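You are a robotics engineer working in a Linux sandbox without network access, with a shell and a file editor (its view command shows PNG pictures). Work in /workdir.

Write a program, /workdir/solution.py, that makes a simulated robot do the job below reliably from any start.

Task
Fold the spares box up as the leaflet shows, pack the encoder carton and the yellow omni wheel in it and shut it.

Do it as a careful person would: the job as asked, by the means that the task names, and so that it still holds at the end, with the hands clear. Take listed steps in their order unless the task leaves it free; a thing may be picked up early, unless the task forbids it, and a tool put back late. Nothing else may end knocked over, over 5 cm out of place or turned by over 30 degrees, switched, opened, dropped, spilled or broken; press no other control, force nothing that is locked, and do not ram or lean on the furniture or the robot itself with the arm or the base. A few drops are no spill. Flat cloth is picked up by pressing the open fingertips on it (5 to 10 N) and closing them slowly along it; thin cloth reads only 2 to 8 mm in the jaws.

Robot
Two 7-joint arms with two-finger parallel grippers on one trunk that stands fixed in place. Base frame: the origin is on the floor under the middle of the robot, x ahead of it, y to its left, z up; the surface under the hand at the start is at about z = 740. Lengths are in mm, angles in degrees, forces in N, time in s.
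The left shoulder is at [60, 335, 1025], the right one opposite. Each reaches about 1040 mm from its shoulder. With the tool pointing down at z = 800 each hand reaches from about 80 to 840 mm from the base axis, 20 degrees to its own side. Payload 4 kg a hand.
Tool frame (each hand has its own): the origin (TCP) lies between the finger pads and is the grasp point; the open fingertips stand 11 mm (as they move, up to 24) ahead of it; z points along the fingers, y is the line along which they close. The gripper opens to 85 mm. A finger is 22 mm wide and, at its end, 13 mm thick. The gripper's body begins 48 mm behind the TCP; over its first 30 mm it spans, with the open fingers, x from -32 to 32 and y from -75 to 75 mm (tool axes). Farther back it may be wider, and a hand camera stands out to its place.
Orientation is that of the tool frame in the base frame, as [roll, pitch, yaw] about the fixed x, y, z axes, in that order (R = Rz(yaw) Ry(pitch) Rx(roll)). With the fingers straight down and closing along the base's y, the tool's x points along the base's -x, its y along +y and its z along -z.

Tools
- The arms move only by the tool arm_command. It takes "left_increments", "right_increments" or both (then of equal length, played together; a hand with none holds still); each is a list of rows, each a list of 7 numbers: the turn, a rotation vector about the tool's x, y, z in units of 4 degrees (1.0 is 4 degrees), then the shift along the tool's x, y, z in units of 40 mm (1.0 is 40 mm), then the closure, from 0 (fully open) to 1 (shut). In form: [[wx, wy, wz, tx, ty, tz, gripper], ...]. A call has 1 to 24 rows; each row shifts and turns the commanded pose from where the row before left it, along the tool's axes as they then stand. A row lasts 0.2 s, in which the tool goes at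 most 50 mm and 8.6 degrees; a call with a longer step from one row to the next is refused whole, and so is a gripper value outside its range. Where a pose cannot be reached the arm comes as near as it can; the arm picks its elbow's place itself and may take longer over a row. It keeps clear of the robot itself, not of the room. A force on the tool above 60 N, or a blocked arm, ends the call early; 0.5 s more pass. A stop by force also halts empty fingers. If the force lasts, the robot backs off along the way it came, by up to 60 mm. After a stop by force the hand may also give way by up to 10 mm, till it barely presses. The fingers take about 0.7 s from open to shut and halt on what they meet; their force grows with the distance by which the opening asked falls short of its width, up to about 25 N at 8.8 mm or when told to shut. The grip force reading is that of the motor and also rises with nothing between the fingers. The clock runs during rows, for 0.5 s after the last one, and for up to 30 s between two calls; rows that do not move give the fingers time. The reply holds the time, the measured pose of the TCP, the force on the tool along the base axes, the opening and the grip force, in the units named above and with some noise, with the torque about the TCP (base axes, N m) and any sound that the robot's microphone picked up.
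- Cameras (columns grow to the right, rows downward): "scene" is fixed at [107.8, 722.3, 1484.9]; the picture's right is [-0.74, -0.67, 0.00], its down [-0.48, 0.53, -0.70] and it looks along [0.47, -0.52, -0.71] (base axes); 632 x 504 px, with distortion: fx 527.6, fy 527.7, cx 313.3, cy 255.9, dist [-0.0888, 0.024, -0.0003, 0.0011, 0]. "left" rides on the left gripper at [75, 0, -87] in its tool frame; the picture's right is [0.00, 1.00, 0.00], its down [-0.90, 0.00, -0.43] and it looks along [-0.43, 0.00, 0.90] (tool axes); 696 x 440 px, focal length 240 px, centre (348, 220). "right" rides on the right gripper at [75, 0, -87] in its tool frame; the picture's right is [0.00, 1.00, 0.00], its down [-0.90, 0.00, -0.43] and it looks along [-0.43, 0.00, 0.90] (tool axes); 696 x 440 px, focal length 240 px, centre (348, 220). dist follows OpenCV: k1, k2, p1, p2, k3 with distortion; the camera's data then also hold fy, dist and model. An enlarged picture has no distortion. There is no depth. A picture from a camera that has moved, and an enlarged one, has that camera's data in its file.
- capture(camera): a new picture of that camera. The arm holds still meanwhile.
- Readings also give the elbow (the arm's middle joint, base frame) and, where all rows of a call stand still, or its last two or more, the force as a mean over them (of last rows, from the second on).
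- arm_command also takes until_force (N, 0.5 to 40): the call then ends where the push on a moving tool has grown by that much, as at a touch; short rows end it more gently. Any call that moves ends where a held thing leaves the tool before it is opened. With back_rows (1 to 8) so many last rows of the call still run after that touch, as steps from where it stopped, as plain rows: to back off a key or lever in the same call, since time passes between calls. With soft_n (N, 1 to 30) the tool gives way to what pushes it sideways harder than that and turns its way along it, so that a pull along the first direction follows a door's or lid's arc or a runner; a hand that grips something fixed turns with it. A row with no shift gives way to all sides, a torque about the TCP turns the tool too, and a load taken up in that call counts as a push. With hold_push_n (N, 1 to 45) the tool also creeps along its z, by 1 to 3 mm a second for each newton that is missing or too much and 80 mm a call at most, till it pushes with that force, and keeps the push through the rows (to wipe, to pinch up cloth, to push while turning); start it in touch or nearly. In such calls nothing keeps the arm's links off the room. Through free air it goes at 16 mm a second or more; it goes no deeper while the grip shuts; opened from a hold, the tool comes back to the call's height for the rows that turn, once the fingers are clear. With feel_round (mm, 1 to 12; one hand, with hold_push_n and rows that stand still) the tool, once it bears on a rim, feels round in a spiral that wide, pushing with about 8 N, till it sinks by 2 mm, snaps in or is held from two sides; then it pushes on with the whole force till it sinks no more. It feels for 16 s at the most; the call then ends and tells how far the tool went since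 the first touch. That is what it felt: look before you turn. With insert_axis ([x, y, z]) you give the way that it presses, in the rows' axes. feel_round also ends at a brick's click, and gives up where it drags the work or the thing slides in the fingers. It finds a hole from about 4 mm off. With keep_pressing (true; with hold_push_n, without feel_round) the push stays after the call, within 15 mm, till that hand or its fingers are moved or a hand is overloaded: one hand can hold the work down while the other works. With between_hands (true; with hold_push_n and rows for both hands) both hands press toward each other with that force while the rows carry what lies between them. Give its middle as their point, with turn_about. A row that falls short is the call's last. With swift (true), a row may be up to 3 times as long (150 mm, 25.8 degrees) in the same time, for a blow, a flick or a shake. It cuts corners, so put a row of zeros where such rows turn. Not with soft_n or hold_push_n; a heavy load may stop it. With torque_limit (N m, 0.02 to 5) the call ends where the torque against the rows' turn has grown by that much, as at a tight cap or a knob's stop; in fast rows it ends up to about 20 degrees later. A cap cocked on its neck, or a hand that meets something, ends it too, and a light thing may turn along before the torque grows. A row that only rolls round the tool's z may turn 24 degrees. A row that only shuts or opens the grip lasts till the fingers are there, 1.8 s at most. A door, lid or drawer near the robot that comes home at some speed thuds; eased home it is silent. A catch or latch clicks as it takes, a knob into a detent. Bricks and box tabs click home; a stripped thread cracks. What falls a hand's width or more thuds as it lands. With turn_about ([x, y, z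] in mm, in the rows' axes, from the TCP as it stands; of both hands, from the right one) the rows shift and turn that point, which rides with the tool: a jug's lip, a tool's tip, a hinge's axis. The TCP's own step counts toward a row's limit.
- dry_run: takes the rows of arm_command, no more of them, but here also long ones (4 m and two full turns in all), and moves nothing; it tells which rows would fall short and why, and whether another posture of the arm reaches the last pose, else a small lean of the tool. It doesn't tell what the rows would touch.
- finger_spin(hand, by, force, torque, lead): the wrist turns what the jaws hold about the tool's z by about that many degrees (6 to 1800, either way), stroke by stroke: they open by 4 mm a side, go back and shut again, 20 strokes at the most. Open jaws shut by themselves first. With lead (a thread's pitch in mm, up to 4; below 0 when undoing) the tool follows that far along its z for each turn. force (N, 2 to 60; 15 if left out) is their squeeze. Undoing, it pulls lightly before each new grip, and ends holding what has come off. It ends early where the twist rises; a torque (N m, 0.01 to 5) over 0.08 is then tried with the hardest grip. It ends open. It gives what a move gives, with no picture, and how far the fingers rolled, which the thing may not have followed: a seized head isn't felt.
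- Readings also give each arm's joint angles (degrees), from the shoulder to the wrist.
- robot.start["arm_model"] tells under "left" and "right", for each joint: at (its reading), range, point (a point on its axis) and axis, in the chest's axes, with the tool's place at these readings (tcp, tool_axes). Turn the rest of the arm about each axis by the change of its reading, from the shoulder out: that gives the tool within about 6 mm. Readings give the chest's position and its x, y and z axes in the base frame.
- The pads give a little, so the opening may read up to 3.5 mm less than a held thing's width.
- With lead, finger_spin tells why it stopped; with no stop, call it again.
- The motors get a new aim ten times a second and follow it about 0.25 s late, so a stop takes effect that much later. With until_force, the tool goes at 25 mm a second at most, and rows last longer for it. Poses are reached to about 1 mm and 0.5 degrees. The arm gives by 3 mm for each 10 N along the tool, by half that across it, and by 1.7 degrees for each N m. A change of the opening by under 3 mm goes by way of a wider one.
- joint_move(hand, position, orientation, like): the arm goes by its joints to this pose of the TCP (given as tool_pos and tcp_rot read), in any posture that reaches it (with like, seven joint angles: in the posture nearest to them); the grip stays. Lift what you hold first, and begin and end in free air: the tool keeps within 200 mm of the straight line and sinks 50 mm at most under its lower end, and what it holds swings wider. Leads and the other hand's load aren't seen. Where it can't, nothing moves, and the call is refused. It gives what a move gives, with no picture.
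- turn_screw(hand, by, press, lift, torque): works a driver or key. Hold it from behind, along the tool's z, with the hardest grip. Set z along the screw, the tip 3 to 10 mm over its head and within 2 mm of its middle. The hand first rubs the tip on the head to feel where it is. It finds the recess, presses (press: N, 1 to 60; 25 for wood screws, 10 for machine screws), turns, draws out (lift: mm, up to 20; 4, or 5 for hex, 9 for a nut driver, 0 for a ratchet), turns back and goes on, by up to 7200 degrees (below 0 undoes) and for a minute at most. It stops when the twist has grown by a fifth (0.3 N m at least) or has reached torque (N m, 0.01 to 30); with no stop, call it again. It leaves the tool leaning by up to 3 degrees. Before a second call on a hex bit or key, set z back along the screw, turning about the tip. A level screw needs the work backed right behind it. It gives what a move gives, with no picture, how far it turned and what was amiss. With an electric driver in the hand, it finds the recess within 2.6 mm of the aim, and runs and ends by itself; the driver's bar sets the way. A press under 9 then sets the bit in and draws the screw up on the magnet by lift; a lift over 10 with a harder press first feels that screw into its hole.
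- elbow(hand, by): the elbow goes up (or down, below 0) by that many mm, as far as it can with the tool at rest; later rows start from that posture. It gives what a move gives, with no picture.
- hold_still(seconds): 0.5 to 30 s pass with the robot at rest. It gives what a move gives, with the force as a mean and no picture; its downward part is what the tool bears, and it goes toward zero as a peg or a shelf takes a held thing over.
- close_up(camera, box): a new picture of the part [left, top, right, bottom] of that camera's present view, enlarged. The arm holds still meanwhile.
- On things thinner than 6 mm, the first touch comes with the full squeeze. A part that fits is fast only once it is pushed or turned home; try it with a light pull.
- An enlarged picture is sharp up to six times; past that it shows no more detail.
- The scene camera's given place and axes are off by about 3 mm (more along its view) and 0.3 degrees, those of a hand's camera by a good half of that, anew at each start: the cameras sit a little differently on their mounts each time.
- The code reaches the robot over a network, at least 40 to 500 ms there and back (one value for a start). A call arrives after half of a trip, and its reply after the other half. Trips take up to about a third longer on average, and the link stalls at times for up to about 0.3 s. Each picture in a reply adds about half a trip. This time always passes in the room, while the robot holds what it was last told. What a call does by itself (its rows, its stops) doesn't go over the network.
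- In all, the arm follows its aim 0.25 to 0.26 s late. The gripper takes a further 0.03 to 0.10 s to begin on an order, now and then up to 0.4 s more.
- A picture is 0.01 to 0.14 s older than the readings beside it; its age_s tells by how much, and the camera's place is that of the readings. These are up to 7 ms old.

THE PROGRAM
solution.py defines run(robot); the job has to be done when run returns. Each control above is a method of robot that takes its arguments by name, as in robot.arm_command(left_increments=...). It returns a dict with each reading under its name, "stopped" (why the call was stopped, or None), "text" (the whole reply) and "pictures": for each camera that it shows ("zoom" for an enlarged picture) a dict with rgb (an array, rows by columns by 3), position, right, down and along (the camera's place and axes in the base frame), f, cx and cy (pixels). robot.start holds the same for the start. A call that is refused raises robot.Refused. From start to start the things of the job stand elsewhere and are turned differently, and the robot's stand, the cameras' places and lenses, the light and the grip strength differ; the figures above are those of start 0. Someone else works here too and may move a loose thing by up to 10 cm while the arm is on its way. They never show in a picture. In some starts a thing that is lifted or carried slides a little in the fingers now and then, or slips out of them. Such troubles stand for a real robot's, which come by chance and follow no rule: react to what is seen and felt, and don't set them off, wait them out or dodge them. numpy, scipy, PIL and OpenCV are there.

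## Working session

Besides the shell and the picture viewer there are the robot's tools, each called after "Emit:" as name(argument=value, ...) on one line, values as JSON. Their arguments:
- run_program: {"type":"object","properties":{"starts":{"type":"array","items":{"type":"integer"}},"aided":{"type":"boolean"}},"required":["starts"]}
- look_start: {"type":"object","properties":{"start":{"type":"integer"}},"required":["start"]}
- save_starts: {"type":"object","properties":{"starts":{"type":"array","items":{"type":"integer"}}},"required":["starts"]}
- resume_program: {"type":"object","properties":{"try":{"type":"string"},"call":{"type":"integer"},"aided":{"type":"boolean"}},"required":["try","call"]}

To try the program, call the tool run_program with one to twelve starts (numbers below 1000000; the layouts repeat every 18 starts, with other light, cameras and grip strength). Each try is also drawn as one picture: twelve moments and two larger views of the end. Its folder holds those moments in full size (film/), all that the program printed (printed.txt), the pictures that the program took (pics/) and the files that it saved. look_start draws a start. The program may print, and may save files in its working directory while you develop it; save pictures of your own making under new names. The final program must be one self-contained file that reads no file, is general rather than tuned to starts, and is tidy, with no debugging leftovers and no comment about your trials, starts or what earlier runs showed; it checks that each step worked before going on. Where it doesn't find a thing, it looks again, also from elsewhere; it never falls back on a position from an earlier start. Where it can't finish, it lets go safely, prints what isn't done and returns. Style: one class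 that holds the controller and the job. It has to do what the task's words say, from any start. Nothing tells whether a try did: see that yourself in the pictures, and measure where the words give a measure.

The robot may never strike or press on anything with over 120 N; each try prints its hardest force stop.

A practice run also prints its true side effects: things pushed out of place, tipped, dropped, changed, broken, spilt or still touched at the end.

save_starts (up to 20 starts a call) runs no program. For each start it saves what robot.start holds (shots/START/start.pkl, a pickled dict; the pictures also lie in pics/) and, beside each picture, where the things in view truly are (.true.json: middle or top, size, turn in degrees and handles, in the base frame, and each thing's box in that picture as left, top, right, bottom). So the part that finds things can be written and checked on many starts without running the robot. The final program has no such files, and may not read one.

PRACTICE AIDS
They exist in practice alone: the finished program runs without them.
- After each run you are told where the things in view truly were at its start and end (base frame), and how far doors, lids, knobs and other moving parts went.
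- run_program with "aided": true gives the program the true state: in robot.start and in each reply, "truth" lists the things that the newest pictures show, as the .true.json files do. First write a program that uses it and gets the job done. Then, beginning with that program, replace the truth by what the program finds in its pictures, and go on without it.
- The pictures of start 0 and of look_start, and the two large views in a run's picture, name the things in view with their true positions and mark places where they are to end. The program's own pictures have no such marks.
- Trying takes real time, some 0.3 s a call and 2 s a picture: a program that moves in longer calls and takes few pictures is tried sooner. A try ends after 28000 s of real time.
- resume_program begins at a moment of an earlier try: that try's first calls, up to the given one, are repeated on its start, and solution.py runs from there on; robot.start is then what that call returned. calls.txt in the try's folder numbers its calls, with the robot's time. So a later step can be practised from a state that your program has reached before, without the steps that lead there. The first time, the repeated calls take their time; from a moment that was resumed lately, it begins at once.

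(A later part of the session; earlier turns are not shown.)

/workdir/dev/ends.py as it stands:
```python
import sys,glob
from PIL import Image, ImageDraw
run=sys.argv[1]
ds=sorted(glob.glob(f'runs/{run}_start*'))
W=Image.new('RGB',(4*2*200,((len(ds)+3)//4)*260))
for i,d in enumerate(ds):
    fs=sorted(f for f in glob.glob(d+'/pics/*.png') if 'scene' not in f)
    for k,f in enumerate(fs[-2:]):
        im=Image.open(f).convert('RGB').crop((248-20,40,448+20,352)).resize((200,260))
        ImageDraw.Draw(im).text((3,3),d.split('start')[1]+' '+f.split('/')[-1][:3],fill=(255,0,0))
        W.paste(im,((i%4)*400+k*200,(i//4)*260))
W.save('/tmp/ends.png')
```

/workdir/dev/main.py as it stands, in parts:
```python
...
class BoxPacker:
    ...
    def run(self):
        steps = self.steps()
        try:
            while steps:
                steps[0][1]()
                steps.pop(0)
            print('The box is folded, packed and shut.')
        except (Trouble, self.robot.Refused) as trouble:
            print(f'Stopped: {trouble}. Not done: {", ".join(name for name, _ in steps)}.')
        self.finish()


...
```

```bash
cd /workdir && cp dev/main.py dev/main_084.py && python3 dev/sum.py 084 && python3 dev/ends.py 084
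```

```text
## 084_start122 The box is folded, packed and shut.
    cal [466.5 -19.8 90.6] 128s S-=89 S+=86 E+-=84 E--=84 E++=87 E-+=86 front=28 top=26 inner=32 W+=93 W-=98 flap=47 back=35 lid=2 e(26.3,0.2) e(50.5,1.9) o(-21.6,3.5) e(50.5,2.1) o(-21.5,3.5) 
    271 shut True 90 {'back': None, 'lid': None, 'flap': None}
   
## 084_start123 The box is folded, packed and shut.
    cal [472.9 -36.2 269. ] 76s S-=91 S+=87 E+-=82 E--=88 E++=88 E-+=87 front=-0 top=3 inner=5 
    RETRY crease_front () 1
    front=28 top=31 inner=28 W+=93 W-=100 flap=48 back=36 lid=0 e(25.7,1.) e(50.9,1.5) o(-19.5,2.9) e(51.2,1.6) o(-19.3,3.1) 
    256 shut True 90 {'back': None, 'lid': None, 'flap': None}
   
## 084_start124 The box is folded, packed and shut.
    cal [497.5 26.3 89.9] 97s S-=89 S+=86 E+-=84 E--=84 E++=86 E-+=86 front=27 top=34 inner=26 W+=93 W-=98 flap=48 back=35 lid=2 e(26.4,-0.4) e(50.,-0.3) o(-19.2,2.1) e(50.1,-0.3) o(-19.3,1.9) 
    258 shut True 90 {'back': None, 'lid': None, 'flap': None}
   
## 084_start125 The box is folded, packed and shut.
    cal [462.9  5.8 93.4] 88s S-=90 S+=87 E+-=85 E--=85 E++=88 E-+=86 front=26 top=30 inner=31 W+=94 W-=98 flap=49 back=35 lid=2 e(27.1,2.7) e(51.3,4.4) o(-18.9,0.8) e(51.2,4.5) o(-18.6,0.1) 
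    245 shut True 90 {'back': None, 'lid': None, 'flap': None}
   
## 084_start126 The box is folded, packed and shut.
    cal [473.6 57.8 452.1] 185s S-=90 S+=86 E+-=84 E--=85 E++=87 E-+=85 front=26 top=32 inner=29 W+=93 W-=98 flap=46 back=35 lid=2 e(27.,1.8) e(49.7,3.2) o(-19.6,2.4) e(49.6,2.8) o(-20.1,2.7) 
    308 shut True 90 {'back': None, 'lid': None, 'flap': None}
   
## 084_start127 The box is folded, packed and shut.
    cal [469.1 -6.1 -90.4] 192s S-=88 S+=86 E+-=83 E--=85 E++=89 E-+=86 front=26 top=35 inner=27 W+=92 W-=98 flap=49 back=35 lid=3 e(26.5,-1.) e(50.4,-0.8) o(-23.7,5.) e(50.5,-0.7) o(-23.8,4.9) 
    309 shut True 90 {'back': None, 'lid': None, 'flap': None}
   
## 084_start128 The box is folded, packed and shut.
    cal [467.5 -4.4 89.4] 127s S-=89 S+=87 E+-=84 E--=83 E++=87 E-+=86 front=27 top=28 inner=30 W+=93 W-=97 flap=47 back=35 lid=3 e(25.,3.9) e(50.1,4.) o(-16.2,5.2) e(50.3,3.6) o(-16.5,4.9) 
    288 shut True 90 {'back': None, 'lid': None, 'flap': None}
   
## 084_start129 The box is folded, packed and shut.
    cal [428.9 34.1 265.3] 125s S-=91 S+=87 E+-=82 E--=84 E++=87 E-+=87 front=27 top=31 inner=28 W+=94 W-=99 flap=47 back=35 lid=4 e(25.3,0.4) e(51.4,-0.2) o(-22.1,0.5) e(51.5,-0.) o(-22.4,0.4) 
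    269 shut True 90 {'back': None, 'lid': None, 'flap': None}
   
## 084_start130 The box is folded, packed and shut.
    cal [473.1  5.6 94.1] 94s S-=90 S+=86 E+-=83 E--=83 E++=89 E-+=88 front=2 top=8 inner=5 
    RETRY crease_front () 1
    front=26 top=34 inner=26 W+=93 W-=98 flap=49 back=36 lid=1 e(25.4,2.7) e(51.7,2.7) o(-20.2,1.2) e(51.6,3.4) o(-20.2,0.4) 
    259 shut True 90 {'back': None, 'lid': None, 'flap': None}
   
## 084_start131 The box is folded, packed and shut.
    cal [468.9 -0.9 86.4] 144s S-=89 S+=86 E+-=84 E--=84 E++=88 E-+=86 front=27 top=32 inner=28 W+=93 W-=98 flap=47 back=37 lid=2 e(26.6,3.6) e(49.9,4.3) o(-19.3,3.) e(50.1,2.9) o(-19.3,2.4) 
    275 shut True 90 {'back': None, 'lid': None, 'flap': None}
   
## 084_start132 The box is folded, packed and shut.
    cal [498.9 15.6 90.2] 174s S-=89 S+=86 E+-=83 E--=83 E++=87 E-+=85 front=1 top=6 inner=5 
    RETRY crease_front () 1
    front=26 top=29 inner=28 W+=93 W-=98 flap=47 back=35 lid=2 e(27.6,1.5) e(49.6,1.7) o(-18.2,3.5) e(49.6,2.3) o(-18.2,2.8) 
    317 shut True 90 {'back': None, 'lid': None, 'flap': None}
   
## 084_start133 The box is folded, packed and shut.
    cal [544.9 -11.6 91.4] 120s S-=90 S+=87 E+-=84 E--=84 E++=87 E-+=88 front=1 top=5 inner=7 
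    RETRY crease_front () 1
    front=27 top=33 inner=25 W+=94 W-=97 flap=47 back=34 lid=3 e(25.3,1.1) e(51.2,-0.) o(-21.3,3.6) e(51.3,0.7) o(-20.9,3.4) 
    275 shut True 90 {'back': None, 'lid': None, 'flap': None}
   
```

View /tmp/ends.png

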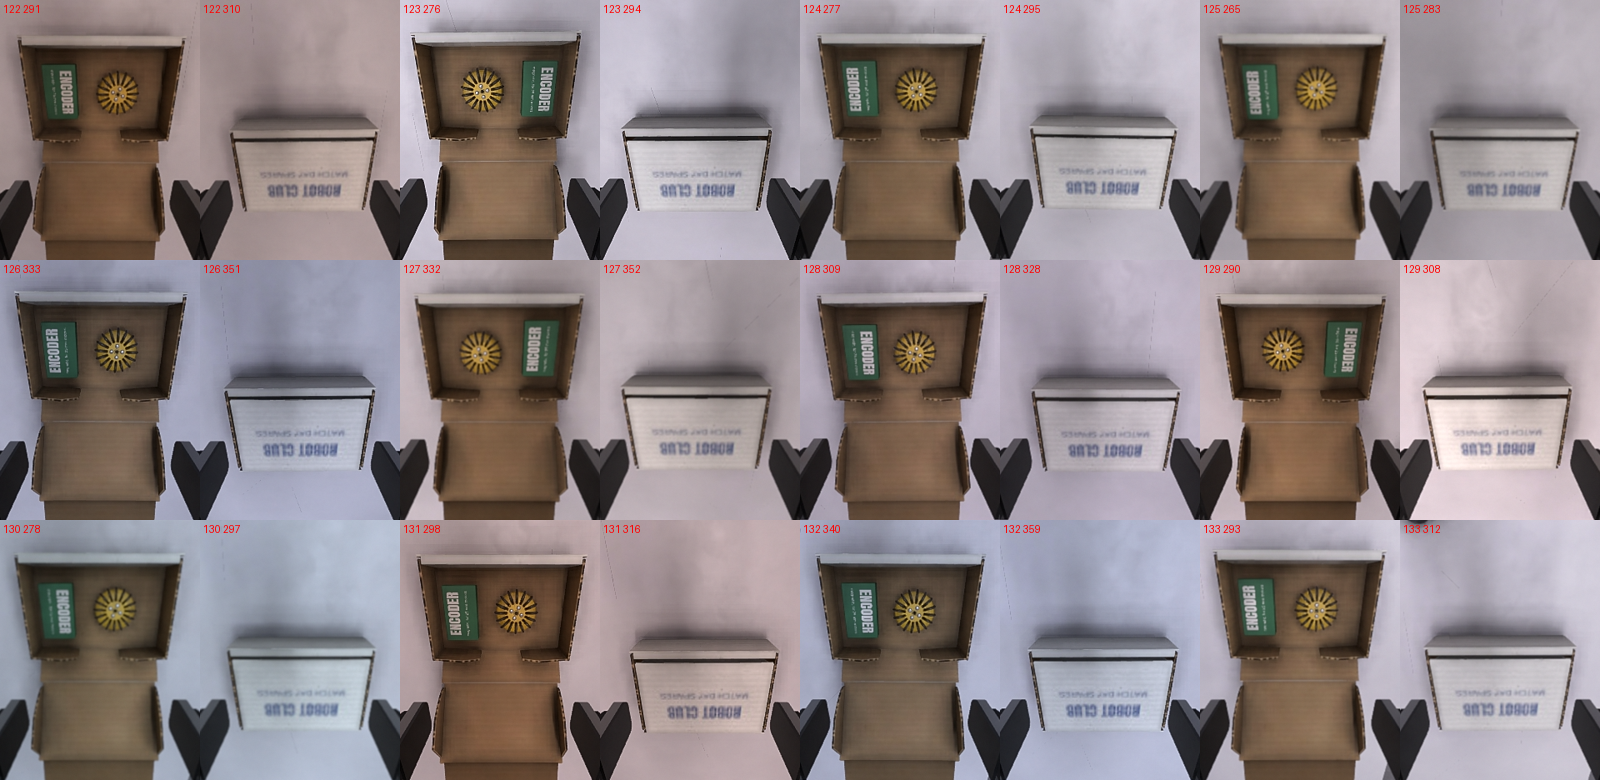

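```bash
cd /workdir && sed -n 760,1130p dev/main.py
```

```text
        for hand in sorted(SIDE, key=lambda hand: -abs(self.aim[hand][0][1])):
            position, axes, _ = self.upright(450, 400 * SIDE[hand], 330, 90 * SIDE[hand])
            self.call('joint_move', hand=hand, position=position.tolist(), like=[-9, 12, 0, 87, 0, 81, -81],
                      orientation=Rotation.from_matrix(axes).as_euler('xyz', degrees=True).tolist())
            self.take_aim(hand)
        for _ in range(3):
            self.survey(self.find_everything, 'the flat blank or a good')
            with suppress(Trouble):
                if self.bring_blank():
                    break
            self.draw_back()
        else:
            raise Trouble('the blank cannot be brought in front of the robot')
        self.flip = 1 if cs(self.state['heading'])[1] > 0 else -1
        self.front_hand, self.lid_hand = ('right', 'left')[::self.flip]
        self.calibrate()

    # --------------------------------------------------------------- folding

    @staticmethod
    def other(hand):
        return 'left' if hand == 'right' else 'right'

    def outward(self, hand):
        """The sign of v on that hand's side."""
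        return 1 if hand == self.lid_hand else -1

    def let_go(self, z=None):
        if self.held:
            self.rise(self.held[0], z)
        self.held = None

    def hold(self, hand, u, v, z=CARD, push=30, lean=28, narrow=False):
        """Pins the box to the table at (u, v, z), the hand leaning away from the other one."""
        if self.held == (hand, u, v):
            return
        self.let_go()
        k, other = self.outward(hand), self.other(hand)
        if k * (v - self.in_box(self.aim[other][0][:2])[1]) < 70:
            self.move(other, [self.raised(other, self.clear_z),
                              self.pose((0, v - k * 120, self.clear_z + 20), -k * 90, width=OPEN)])
        self.held = (hand, u, v)
        fingers = dict(camera=0) if narrow else dict(camera=k * 90, width=44, x=11)
        self.press(hand, lambda at: self.pose((u, v, at + 4 * narrow), lean=(0, k * lean), **fingers), z, push)

    def hold_tray(self):
        """Pins the floor with shut fingers that reach in between the back ears."""
        self.hold(self.lid_hand, 0, 34, push=35, lean=42, narrow=True)

    def repeat(self, step, *arguments, tries=3):
        """Does a step till it tells that it worked; after trouble the hands draw back first."""
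        why = 'it does not stay as it should'
        for attempt in range(tries):
            self.attempt = attempt
            try:
                if step(*arguments):
                    return
            except Trouble as trouble:
                why = trouble
                self.draw_back()
                self.stand_aside(self.lid_hand)
                self.look(self.front_hand, 0, -60, z=60)
        raise Trouble(why)

    def draw_back(self):
        self.held = None
        for hand in SIDE:
            self.take_aim(hand)
            if self.aim[hand][0][2] < self.table + self.clear_z:
                with suppress(Trouble):
                    self.move(hand, [self.raised(hand, self.aim[hand][0][2] - self.table + 20)], 8)
                    self.rise(hand)

    def beside(self, hinge, azimuth, camera):
        """Gives poses with the outer finger's pad so far from a hinge toward `azimuth`, and so high."""
        def at(out, z, width=45, lean=12):
            return self.pose((*hinge + out * cs(azimuth), z), camera, lean * cs(azimuth), width, azimuth)
        return at

    def break_crease(self, hand, name, hinge, length, camera, lift, back, rest=12):
        """Lifts a flat panel by its edge once, so that it rests high enough for a finger to get under it."""
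        azimuth = PANELS[name][2]
        at = self.beside(np.array(hinge), azimuth, camera)
        bite = [(length + out, -3.5) for out in (9, 7, 2, -3, -8, -13, -15, -15)]
        self.move(hand, [at(length + 9, z, OPEN, 4.5) for z in (90, 6)])
        self.move(hand, [at(*point, OPEN, 4.5) for point in bite + lift] + [STAY] * 2)
        if self.force(hand)[:2] @ cs(azimuth) < 2:
            return False
        self.move(hand, [at(*point, OPEN, 4.5) for point in (*back, (length + 3, 15), (length + 10, 12))] + [STAY])
        self.state[name] = rest
        self.measure(self.shoot(hand))
        self.move(hand, [at(length + 8, 3)])
        return True

    def fold_panel(self, hand, name, hinge, length, camera, top, dwell):
        """Folds a panel about a hinge that lies on the table, as far as `top`, and lets it spring back."""
        azimuth = PANELS[name][2]
        at = self.beside(np.array(hinge), azimuth, camera)

        def on_arc(angle, width=30):
            out, z = (length - 9) * cs(angle) + (1.5 * cs(angle)[1] - 2.5 * (angle > 90), CARD / 2)
            return at(out, z, width)

        lift = [cs(angle) * (length - 15, length - 7.5) for angle in (2, 6, 11, 17, 24, 32, 40)]
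        back = [length * cs(34) - (10, 0), length * cs(25) - (2, 0)]
        if self.state[name] > 7:
            self.move(hand, [at(length + 8, 90), at(length + 8, 3)])
        elif not self.break_crease(hand, name, hinge, length, camera, lift, back):
            return
        self.move(hand, [at(length, 2), at(length - 6, 2)] + [on_arc(angle, 45) for angle in (6, 14, 24, 36)])
        self.move(hand, [on_arc(angle) for angle in np.linspace(50, top, (top - 36) // 14)] + [STAY] * dwell, 12)
        self.move(hand, [on_arc(angle) for angle in np.arange(top - 16, top / 2 - 25, -17)]
                  + [at(25 if top > 150 else 45, 70, 30)], 15)
        self.state[name] = 0.55 * top

    def fold_side(self, su):
        name = ('side', su)
        self.hold(self.lid_hand, -15 * su, 26)
        self.fold_panel(self.front_hand, name, (81.5 * su, -35), 47, -90, 156 + 6 * (self.state[name] > 45), 30)
        ears = [('ear', su, -1), ('ear', su, 1)]
        self.state.update(dict.fromkeys(ears, -20))
        self.look(self.front_hand, 0, -125, [name, *ears])
        return self.state[name] > 72

    @staticmethod
    def overhang(lean, against, height):
        """How far shut fingers that lean so reach beyond their tip against a direction, up to a height."""
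        up = np.linspace(0, 46, 24)
        across, thick = np.where(up < 38, 11, 19.5), np.interp(up, (0, 7, 46), (6.5, 13, 37))
        hull = np.concatenate([np.column_stack([i * across, k * thick, -up]) for i, k in product((1, -1), (1, -1))])
        hull = hull @ leaning(lean, 0).T
        return -(hull[hull[:, 2] < height, :2] @ against).min()

    def fold_ear(self, su, sv):
        name = ('ear', su, sv)
        hand = self.lid_hand if sv > 0 else self.front_hand
        self.hold(self.other(hand), 0, -100 if sv > 0 else 48, push=15)

        def on_arc(angle, off=0, z=None):
            along, outside = cs(angle)[::-1] * (-su, sv), cs(angle) * (su, sv)
            # off the far ears the hand leans back, so that its camera stays clear of what stands behind the box
            lean = (su * np.interp(angle, (0, 50, 120), (4, 8, -8)) - off / 3 * (su > 0),
                    sv * np.interp(angle, (0, 60), (12, 25)))
            low = np.interp(angle, (0, 40, 90, 150), (9, 11, 14, 11))
            gap = CARD / 2 + self.overhang(lean, outside, 46 - low) + off
            return self.pose((*(82 * su, 53.3 * sv) + 40 * along + gap * outside, z or low), 0, lean)

        top = 158 + 3 * self.attempt
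        self.move(hand, [on_arc(0, 42, 85), on_arc(0, 42)])
        self.move(hand, [on_arc(angle) for angle in (*range(0, 91, 15), *np.linspace(105, top, 4))] + [STAY] * 8, 20)
        # the fingers rise on the way back, or their knuckles would catch the ear's edge and drag it along
        back = ((130, 14), (110, 19), (95, 25), (82, 31), (72, 38), (70, 85))
        self.move(hand, [on_arc(angle, z=z) for angle, z in back], 25)
        self.state[name] = 80
        self.look(hand, 20 + 55 * su, 135 * sv, [name])
        return self.state[name] > (75 if sv < 0 else 55)

    def square_sides(self):
        """Pushes both sides upright, so that the front ears lie low enough for the front wall."""
        hand = self.front_hand
        self.hold_tray()
        for su in (1, -1):
            way = [(120, 80), (120, 28), (100, 28), (94, 28), (90, 28), (90, 28), (90, 28), (96, 28), (110, 30),
                   (110, 90)]
            self.move(hand, [self.pose((su * u, -15, z), -90, (8 * su, 0)) for u, z in way], 30)
            self.state['side', su] = 88
        self.look(hand, 0, -125)
        return min(self.state['side', 1], self.state['side', -1]) > 82

    @staticmethod
    def inner_wall_point(front, roll, r):
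        """(v, z) on the inner wall's outer face, r from its hinge; `roll` is its angle to the front wall."""
        along = 47 * cs(front) + 7 * cs(front + 0.62 * roll) + r * cs(front + roll) + 1.5 * cs(front + roll - 90)
        return (-56.5, CARD / 2) + along * (-1, 1)

    def look_at_front(self):
        """The curled wall hides much of the outline, so a small shift of the box in this view is not believed."""
        before = self.box_pose()
        self.look(self.front_hand, 70, -30, poses=[dict(front=front, top=0.6 * roll, inner=0.4 * roll)
                                                   for front in range(0, 91, 15) for roll in range(0, 181, 30)])
        if moved(before, self.box_pose()) < 12:
            self.state.update(zip(POSE, before))

    def fork(self, v, z, width=44, lean=0):
        """The front hand with the tip of its outer finger at (v, z), the other finger toward the box."""
        return self.pose((0, v, z), 0, (0, -lean), width, -90)

    def crease_front(self):
        """Curls the inner wall up, grips it and raises the front wall by it; both spring half way back."""
        hand, point, fork = self.front_hand, self.inner_wall_point, self.fork
        self.hold_tray()
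        # the edge rises so steeply that the front wall lifts too; then the crease next to that wall gives way first
        lift = [(85, 1.5), (85, 4.5), (86, 9), (86, 15), (85, 23), (82, 32), (77, 41), (73, 45), (69, 47)]
        if self.state['top'] + self.state['inner'] > 10:
            self.move(hand, [fork(-168, z, lean=12) for z in (120, 3)])
        elif not self.break_crease(hand, 'top', (0, -56.5), 100, 0, lift, [(77, 43), (87, 36), (96, 25)], 20):
            self.look_at_front()
            return False
        under_edge = [(-158, 2), (-151, 3)] + [point(front, roll, 46) + (3.4, -15) for front, roll in
                                               ((1, 30), (2, 40), (3, 50), (3, 61), (3, 72))]
        self.move(hand, [fork(v, z, lean=12) for v, z in under_edge]
                  + [fork(*point(2, 82, 34), lean=8), fork(*point(2, 88, 12), 30), STAY], 10)
        self.move(hand, [fork(*point(2, 88, 12), width) for width in (20, 10, 0)] + [STAY] * 2)

        def gripping(front, lean, squash=0):
            """The inner wall leans that far toward the box; `squash` pushes it toward the front wall's hinge."""
            v, z = point(front, 90 + lean - front, 12) + (1.5 + squash, 0)
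            return fork(v, z, 0, -lean)

        self.move(hand, [gripping(5, lean, lean / 4) for lean in range(5, 31, 5)] + [STAY] * 3)
        self.move(hand, [gripping(5, 30, 3)] + [gripping(front, 30) for front in range(12, 69, 8)] + [STAY] * 2, 10)
        self.move(hand, [(None, None, 12), (None, None, 24)] + [fork(*point(front, 60, 12), 30, 10 - 0.6 * front)
                                                                for front in (56, 42, 28)] + [fork(-112, 110, 30)], 20)
        self.look_at_front()
        return self.state['front'] > 18

    def roll_inner_wall(self):
        """One finger backs the front wall while the other rolls the inner wall down against it."""
        hand, fork = self.front_hand, self.fork
        self.move(hand, [fork(-150, 110, 38, 30), fork(-150, 39, 38, 45), fork(-115, 39, 38, 45)])
        self.move(hand, [fork(-61, 39, 38, 45), STAY], 10)
        self.move(hand, [fork(-61, 39, 38, lean) for lean in range(40, -1, -5)] + [STAY] * 2)
        self.move(hand, [fork(-61, 30, 38), fork(-60, 5, 34)] + [STAY] * 2, 5)
        for _ in range(3):
            # a squeeze on the end of a wall that has sprung up between the fingers would spoil its creases
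            if self.readings[hand + '_width'] > 41:
                break
            # the fingers rise as they close, or their friction would wedge the tabs on the floor
            self.move(hand, [fork(-59.5, z, width) for z, width in ((4.5, 30), (6, 26), (9, 22), (12, 18), (14, 14))]
                      + [STAY] * 3)
            if self.readings[hand + '_width'] < 23:
                return True
            self.move(hand, [fork(-59.5, z, 34) for z in (14, 14, 4.5)])
        return False

    def close_front(self):
        """Squeezes the double wall shut and drags its inner face down, harder at each attempt."""
        hand, fork = self.front_hand, self.fork
        closed = self.roll_inner_wall()
        if closed:
            # where the grip alone is too weak for the last bit, the arm pulls too
            for pull in (0, 5, 10, 15, 19):
                self.move(hand, [fork(-56.5 - pull, 15, 0), STAY, STAY])
                if self.readings[hand + '_width'] < 10.5:
                    break
            self.move(hand, [fork(-58 - 4 * self.attempt, 15, 5 if self.attempt < 2 else 0), STAY])
            self.move(hand, [STAY] * 8, hold_push_n=min(40 + 5 * self.attempt, 45))
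            self.take_aim(hand)
        self.move(hand, [(None, None, 30 if closed else 60), STAY, STAY, self.raised(hand, 125)[:2] + (None,)], 30)
        self.take_aim(hand)
        return closed

    def lock_front(self):
        """Closes the double wall and presses on it till both tabs click into their slots."""
        hand = self.front_hand
        self.hold_tray()
        if self.clicks < 2 and self.close_front() and self.clicks < 2:
            self.move(hand, [self.pose((0, -51, z), 0) for z in (80, 80, 56)])
            for z in range(50, 31, -3):
                if self.clicks < 2:
                    self.move(hand, [self.pose((0, -51, z), 0), STAY, STAY])
        if self.clicks < 2:
            self.look_at_front()
            return False
        self.state.update(LOCKED)
        self.bent = [name for name in self.bent if name not in LOCKED]
        self.look(hand, 70, -30)
        return True

    def fold_wing(self, su):
        name = ('wing', su)
        self.hold(self.front_hand, -15 * su, 111)
        top, dwell = 166 + 3 * self.attempt, 16 - 6 * su + 10 * self.attempt
        self.fold_panel(self.lid_hand, name, (77 * su, 172), 39, 90, top, dwell)
        self.look(self.lid_hand, 0, 265, [name])
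        return self.state[name] > 89

    def fold_flap(self):
        """The flap is creased only so far that it stays springy: that is what keeps the lid shut."""
        self.hold(self.front_hand, 0, 115, lean=35)
        self.fold_panel(self.lid_hand, 'flap', (0, 206.5), 38.5, 0, 98 + 6 * self.attempt, 0)
        self.look(self.lid_hand, 60, 290, ['flap'])
        return self.state['flap'] > 38

    @staticmethod
    def lid_point(back, lid, r, flap=None):
        """(v, z) on the outer face of the lid, or of its flap, r from that panel's hinge."""
        point, angle = (56.5, CARD / 2) + 47 * cs(back), back + lid
        if flap is not None:
            point, angle = point + 103 * cs(angle), angle + flap
        return point + r * cs(angle) + CARD / 2 * cs(angle - 90)

    def behind_lid(self, v, z):
        return self.pose((0, v, z), 90, (0, 32), x=-11)

    def round_back(self, r, angle):
        return self.behind_lid(*(56.5, CARD / 2) + r * cs(angle))

    def raise_back(self):
        hand = self.lid_hand
        self.hold(self.front_hand, 0, 22, push=15, lean=35)

        def under_flap(angle, flap):
            return self.behind_lid(*self.lid_point(angle, 0.87 * angle, 20, flap))

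        self.move(hand, [self.behind_lid(255, self.clear_z), self.behind_lid(255, 60), self.behind_lid(245, 17)])
        self.move(hand, [under_flap(angle, 58) for angle in (0, 4, 10, 17, 24, 32)] + [STAY] * 4, 20)
        self.move(hand, [under_flap(angle, 52) for angle in (22, 12, 4)]
                  + [self.behind_lid(240, 45), self.round_back(165, 6)], 25)
        self.move(hand, [self.round_back(145, 7), self.round_back(138, 12)]
                  + [self.round_back(134, angle) for angle in (20, 30, 40, 50, 60, 70, 80, 87)] + [STAY] * 4, 20)
        self.move(hand, [self.round_back(135, angle) for angle in (75, 62, 50, 33)]
                  + [self.round_back(175, 30), self.behind_lid(220, 160)], 25)
        self.clear_z = 175
        self.state.update(back=36, lid=1)
        self.let_go()
        self.look(self.front_hand, 0, -40, ['back', 'lid'], z=0)
        return self.state['back'] + self.state['lid'] > 25

    # --------------------------------------------------------------- packing

    def search(self, name, hand):
        """Looks for a good from above its last place, then over the whole table."""
        self.rise(hand, 260)
        if not self.locate([self.shoot(hand)], name):
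            self.survey(lambda views: self.locate(views, name), f'the {name}')
            self.move_both({hand: [self.upright(450, k * 400, 330, k * 90)] for hand, k in SIDE.items()})

    def grip_azimuth(self, name, hand, inside):
        """The best azimuth for a grip, and whether that grip is upright and square, as the packing needs it."""
        spot, turns = self.goods[name][:2], np.arange(0, 180, 15)
        middle, upright = easy_azimuth(hand, spot), inside or self.reach(hand, spot) > 5
        azimuths = middle + wrap(turns + self.goods[name][2] * (name == CARTON) - middle, 180)
        fingers = spot + np.array([-55, 55])[:, None, None] * cs(azimuths + 90).T
        space = lookup(self.free_space(name), fingers).min(0).clip(35 if inside else None, 35)
        if not upright:
            # the fingers of a leaning hand stay level if they close across the lean
            liking = -abs(wrap(azimuths - bearing(hand, spot), 180)) / 4
        elif name == CARTON:
            liking = 31 * (turns == 0) + 8 * (turns == 90)
        else:
            liking = -abs(azimuths - SIDE[hand] * 90) / 10
        best = (space + liking).argmax()
        return azimuths[best], upright and (name == WHEEL or best == 0)

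    def grip(self, name, hand, azimuth, opening, widest, z=0):
        """Grips a good that lies z over the table and lifts it a little; tells whether the fingers hold it."""
        position, axes, _ = self.reaching(hand, self.goods[name][:2], z + 4, azimuth, GOODS[name][1])
        way = [(None, axes, opening), (position + (0, 0, 35), None, None), (position, None, None)]
        if not self.move(hand, way, until_force=6)['stopped']:
            self.move(hand, [(position, axes, 0)] + [STAY] * 4)
            self.carrying = True
            with suppress(Trouble):
                self.move(hand, [(position + (0, 0, 15), axes, 0), STAY], 10)
                if 12 < self.readings[hand + '_width'] < widest:
                    return True
        self.release(hand, opening)
        return False

    def pick(self, name, hand, inside=False):
        """Takes a good up squarely; one that lies hemmed in or out of easy reach goes to a free spot first."""
        size = GOODS[name][1]
        self.rise(hand)
        for _ in range(8):
            inside = inside and self.centre_for_grip(name)
            spot, azimuth = self.goods[name][:2].copy(), self.grip_azimuth(name, hand, inside)[0]
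            self.move(hand, [self.reaching(hand, spot, z, azimuth) for z in (self.clear_z - 20, 55)])
            # inside the tray a good only shows from higher up
            found = self.goods[name] if inside else self.find_good(self.shoot(hand), name)
            if found is None:
                self.search(name, hand)
```

```bash
cd /workdir && for s in 122 123 124 130 132 133; do echo "== $s"; grep -E "crease_front|curl|roll" runs/084_start$s/forces.txt | cut -c1-110; done
```

```text
== 122
138 296.0 crease_front r [ 0.5 -1.8  1.4] 30.6 hold 34
139 297.7 crease_front r [-0.3  2.5  1.1] 3.3 hold 34
140 300.2 crease_front r [-0.1 -5.6  1. ] 2.6 hold 33
141 303.1 crease_front r [ 1.7 -1.7 -3.1] 2.6 hold 34
142 306.4 crease_front r [ 0.2  0.3 -0.7] 30.0 hold 32
145 311.2 roll_inner_wall r [-0.2 -0.7 -0.3] 37.9 hold 34
146 313.3 roll_inner_wall r [ 1.8 -2.1 -0.3] 37.9 hold 33
147 316.2 roll_inner_wall r [-0.7 -1.1  2.7] 37.9 hold 33
148 318.8 roll_inner_wall r [ 0.6 -1.8  5.8] 35.1 hold 33
149 321.0 roll_inner_wall r [ 3.1  1.9 -3.8] 17.7 hold 34
== 123
115 251.1 crease_front l [-0.4 -2.6  1.5] 30.6 hold 31
116 252.9 crease_front l [0.9 1.6 0.3] 2.7 hold 31
117 255.3 crease_front l [-3.5 -7.5  1.5] 3.3 hold 30
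118 258.1 crease_front l [ 1.6 -2.2 -2. ] 2.8 hold 32
119 261.5 crease_front l [0.3 1.1 0.3] 30.0 hold 31
122 266.2 roll_inner_wall l [ 1.2 -0.1  0.8] 38.3 hold 31
123 268.2 roll_inner_wall l [-0.2 -2.6  0.3] 38.9 hold 30
124 271.1 roll_inner_wall l [0.1 0.1 2.4] 38.9 hold 30
125 272.9 roll_inner_wall l [ 0.9 -0.  -0.9] 34.9 hold 3
127 276.3 roll_inner_wall l [ 0.1 -2.9  4.7] 35.3 hold 33
128 279.0 roll_inner_wall l [ 3.3 -1.6 -1.8] 16.8 hold 34
== 124
123 265.1 crease_front r [ 0.1 -3.5  1.1] 30.1 hold 33
124 266.7 crease_front r [ 2.6 -0.1  1. ] 3.0 hold 34
125 269.2 crease_front r [ 3.1 -7.8  1.4] 3.0 hold 34
126 272.0 crease_front r [ 4.5 -1.7 -3. ] 3.0 hold 34
127 275.7 crease_front r [ 0.1 -0.1  0.3] 30.5 hold 32
130 281.0 roll_inner_wall r [-0.1 -0.1 -0.1] 38.3 hold 33
131 283.7 roll_inner_wall r [-0.  -3.   0.1] 37.5 hold 32
132 286.6 roll_inner_wall r [-0.6 -1.   2.6] 37.9 hold 33
133 289.0 roll_inner_wall r [ 0.3 -2.   5.4] 35.1 hold 33
134 291.3 roll_inner_wall r [ 4.   3.5 -3.9] 19.1 hold 34
== 130
124 257.0 crease_front r [ 0.5 -0.5  0.3] 45.0 hold 36
125 260.6 crease_front r [ 0.5 -2.3  1.2] 31.3 hold 35
126 262.3 crease_front r [1.9 1.9 0. ] 2.9 hold 35
127 264.7 crease_front r [ 1.9 -7.3  1.4] 2.9 hold 34
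128 267.5 crease_front r [ 2.3 -1.9 -2.6] 2.9 hold 36
129 270.8 crease_front r [-0.8  0.4 -1.1] 29.8 hold 35
132 276.2 roll_inner_wall r [ 0.  -1.2  0.1] 38.0 hold 34
133 278.2 roll_inner_wall r [ 0.7 -2.9  1.8] 38.5 hold 35
134 281.0 roll_inner_wall r [-0.5 -0.1  2.4] 38.5 hold 34
135 284.8 roll_inner_wall r [-0.4 -0.2  0.7] 36.2 hold 35
136 287.0 roll_inner_wall r [-0.   2.2 -4.8] 18.0 hold 38
== 132
176 340.1 crease_front r [ 1.  -0.5  0.4] 44.2 hold 33
177 343.5 crease_front r [ 0.6 -2.1  1.3] 30.5 hold 33
178 345.1 crease_front r [1.2 3.7 0.1] 3.2 hold 32
179 347.5 crease_front r [ 1.4 -5.1  1.2] 2.7 hold 33
180 350.3 crease_front r [ 0.6 -1.8 -3.1] 3.3 hold 33
181 353.6 crease_front r [0.1 0.4 0.2] 30.3 hold 32
184 358.4 roll_inner_wall r [ 0.2 -0.6 -0.1] 38.0 hold 32
185 360.4 roll_inner_wall r [ 0.8 -3.2  0.8] 38.3 hold 33
186 363.1 roll_inner_wall r [-0.8 -0.2  3.1] 38.1 hold 32
187 364.9 roll_inner_wall r [-1.  -1.4  2. ] 36.9 hold 4
190 369.5 roll_inner_wall r [-0.2  1.7  2.1] 34.2 hold 38
191 372.2 roll_inner_wall r [ 0.5  4.9 -5.7] 17.0 hold 40
== 133
136 283.2 crease_front r [-0.1 -1.1  0.4] 44.8 hold 31
137 286.8 crease_front r [ 0.7 -2.5  0.3] 30.8 hold 33
138 288.4 crease_front r [1.1 2.6 0.6] 2.7 hold 33
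139 290.8 crease_front r [-0.1 -5.8  1.2] 3.4 hold 32
140 293.5 crease_front r [ 1.7 -2.2 -2. ] 2.7 hold 33
141 296.5 crease_front r [-0.2  0.8 -0.6] 30.6 hold 32
144 301.4 roll_inner_wall r [1.1 0.5 0.2] 38.4 hold 32
145 303.9 roll_inner_wall r [-0.3 -0.5 -0.2] 40.2 hold 32
146 306.6 roll_inner_wall r [ 0.1 -0.9  2.7] 37.5 hold 31
147 309.0 roll_inner_wall r [ 0.2 -1.2  5. ] 34.5 hold 32
148 311.7 roll_inner_wall r [ 2.5  3.6 -4. ] 19.6 hold 33
```

```bash
cd /workdir && for s in 122 123 124 125 126 127 128 129 130 131 132 133; do echo "== $s"; grep -B8 -m1 "crease_front" runs/084_start$s/forces.txt | grep break_crease | cut -c1-90; done; echo; grep -h "RETRY" runs/0[6-8]*/log.txt | awk '{print $2,$3,$4,$5}' | sort | uniq -c | sort -rn | head -20
```

```text
== 122
133 283.4 break_crease r [0.3 0.5 0. ] 85.2 hold 34
134 287.9 break_crease r [ 0.5 -4.8  2.3] 85.7 hold 35
135 289.8 break_crease r [ 0.1 -0.4 -0.8] 85.1 hold 33
137 292.5 break_crease r [-1.1  0.4  0.3] 45.1 hold 35
== 123
106 228.3 break_crease l [-0.2  0.5  0.3] 85.4 hold 31
107 232.8 break_crease l [-0.2  0.1  0. ] 85.4 hold 31
110 238.1 break_crease l [-0.4 -0.5 -0.5] 85.4 hold 30
111 242.5 break_crease l [-1.3 -4.3  1.7] 85.4 hold 30
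112 244.3 break_crease l [ 0.5 -0.1 -1.7] 85.4 hold 30
114 247.7 break_crease l [ 0.3 -0.4  0.2] 45.2 hold 30
== 124
118 252.0 break_crease r [ 1.1  0.3 -0.1] 85.2 hold 34
119 256.5 break_crease r [-0.5 -4.7  2.7] 85.7 hold 34
120 258.3 break_crease r [0.  0.1 0.1] 85.3 hold 34
122 261.6 break_crease r [-0.  -0.3  0.1] 45.1 hold 34
== 125
106 243.8 break_crease r [-0.6  0.5  0.2] 84.9 hold 34
107 248.3 break_crease r [-0.2 -4.9  2.7] 85.6 hold 34
108 250.2 break_crease r [ 0.1 -0.5  0.4] 85.0 hold 34
110 252.8 break_crease r [ 0.1 -0.2 -0.6] 45.2 hold 34
== 126
166 337.3 break_crease r [-0.1 -0.5  0.2] 85.3 hold 30
167 341.7 break_crease r [ 0.9 -5.   2.9] 85.8 hold 30
168 343.7 break_crease r [ 0.5  0.7 -0.1] 85.2 hold 30
170 346.0 break_crease r [ 0.6 -0.  -0.2] 45.3 hold 30
== 127
168 352.9 break_crease l [ 0.2 -0.4  0.2] 85.0 hold 34
169 357.4 break_crease l [ 1.7 -4.9  3.1] 85.5 hold 34
170 359.3 break_crease l [-0.4  0.2  1.3] 85.1 hold 34
172 361.5 break_crease l [ 0.   0.4 -0.2] 45.1 hold 35
== 128
142 282.9 break_crease r [-0.5  0.2  0.2] 84.7 hold 34
143 287.3 break_crease r [ 1.1 -5.1  2.7] 84.9 hold 35
144 289.1 break_crease r [ 0.1  0.1 -0.1] 84.9 hold 35
146 291.2 break_crease r [ 0.1 -0.1  1.1] 44.8 hold 33
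== 129
129 284.6 break_crease l [ 0.   0.4 -0.2] 85.4 hold 33
130 289.1 break_crease l [ 0.5 -4.6  2.6] 85.6 hold 34
131 291.1 break_crease l [ 0.6 -1.  -0.8] 85.5 hold 34
133 293.9 break_crease l [-0.2 -0.1  0.4] 45.2 hold 34
== 130
120 247.7 break_crease r [-0.4 -0.9 -0.1] 84.8 hold 35
121 252.2 break_crease r [ 0.6 -0.8  0.6] 84.8 hold 35
== 131
134 315.7 break_crease r [0.1 0.1 0.6] 84.9 hold 34
135 320.4 break_crease r [-0.6 -4.7  2.8] 85.7 hold 34
136 322.4 break_crease r [-0.6  0.5 -0.1] 85.2 hold 36
138 325.3 break_crease r [ 0.2 -0.1  0.5] 45.1 hold 33
== 132
172 330.1 break_crease r [-0.8 -1.3  0.5] 85.2 hold 33
173 334.5 break_crease r [-0.2  0.2  0.2] 85.2 hold 33
== 133
132 274.4 break_crease r [-0.1  0.8 -0.3] 85.2 hold 33
133 278.8 break_crease r [-0.1 -0.3  0. ] 85.2 hold 33

     45 pack ('omni wheel', -21)
     29 crease_front () 1 
     22 place_carton () 1 
     14 lock_front () 1 
     10 place_carton () 2 
      9 place_carton () 3 
      4 shut () 1 
      2 pack ('omni wheel',) 1
      2 lock_front () 2 
      2 arrange ('encoder carton',) 1
      1 shut () 2 
      1 pack ('omni wheel',) 2
      1 lock_front () 3 
      1 arrange ('encoder carton',) 4
      1 arrange ('encoder carton',) 3
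      1 arrange ('encoder carton',) 2
```

```bash
cd /workdir && python3 - <<'E'
p='dev/main.py'; s=open(p).read()
old="""        except (Trouble, self.robot.Refused) as trouble:
            print(f'Stopped"""
assert s.count(old)==1
s=s.replace(old,"""        except Exception as trouble:
            print(f'Stopped""")
open(p,'w').write(s)
E
cp dev/main.py dev/main_085.py && cp dev/main.py solution.py && tail -18 solution.py && (python3 -m pyflakes solution.py 2>&1 | head); awk 'length>120' solution.py | wc -l; grep -nE "open\(|truth|pickle|import os|start[0-9]" solution.py; grep -nE "^\s*#" solution.py | grep -v -- "-----"
```

```text
        for hand in (*SIDE, *SIDE):
            with suppress(Trouble, self.robot.Refused):
                self.stand_aside(hand)

    def run(self):
        steps = self.steps()
        try:
            while steps:
                steps[0][1]()
                steps.pop(0)
            print('The box is folded, packed and shut.')
        except Exception as trouble:
            print(f'Stopped: {trouble}. Not done: {", ".join(name for name, _ in steps)}.')
        self.finish()


def run(robot):
    BoxPacker(robot).run()
python3.13: No module named pyflakes
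0
26:# length, width, and the two heights between which a thing has its full outline
29:# the u at which a good is set down in the tray, and the u at which it stays
93:# the state of box and cameras, and about how much of each part moves the picture by a pixel
98:# what blank and fingers cover during the folding
102:# what the box covers while its lid is raised
262:            # half-open fingers that leave the card can read as a lost grip, and a pinning hand can be jolted
551:        # the floor is as plain as the table, so only what lies beside the blank's middle counts
900:            # off the far ears the hand leans back, so that its camera stays clear of what stands behind the box
910:        # the fingers rise on the way back, or their knuckles would catch the ear's edge and drag it along
951:        # the edge rises so steeply that the front wall lifts too; then the crease next to that wall gives way first
984:            # a squeeze on the end of a wall that has sprung up between the fingers would spoil its creases
987:            # the fingers rise as they close, or their friction would wedge the tabs on the floor
1000:            # where the grip alone is too weak for the last bit, the arm pulls too
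1096:            # the fingers of a leaning hand stay level if they close across the lean
1127:            # inside the tray a good only shows from higher up
1217:        # the fingers keep off the front wall, at which the good may lean
1367:        # the fingertips cover both the front wall's top and the lid's edge, so they always meet one of them
```

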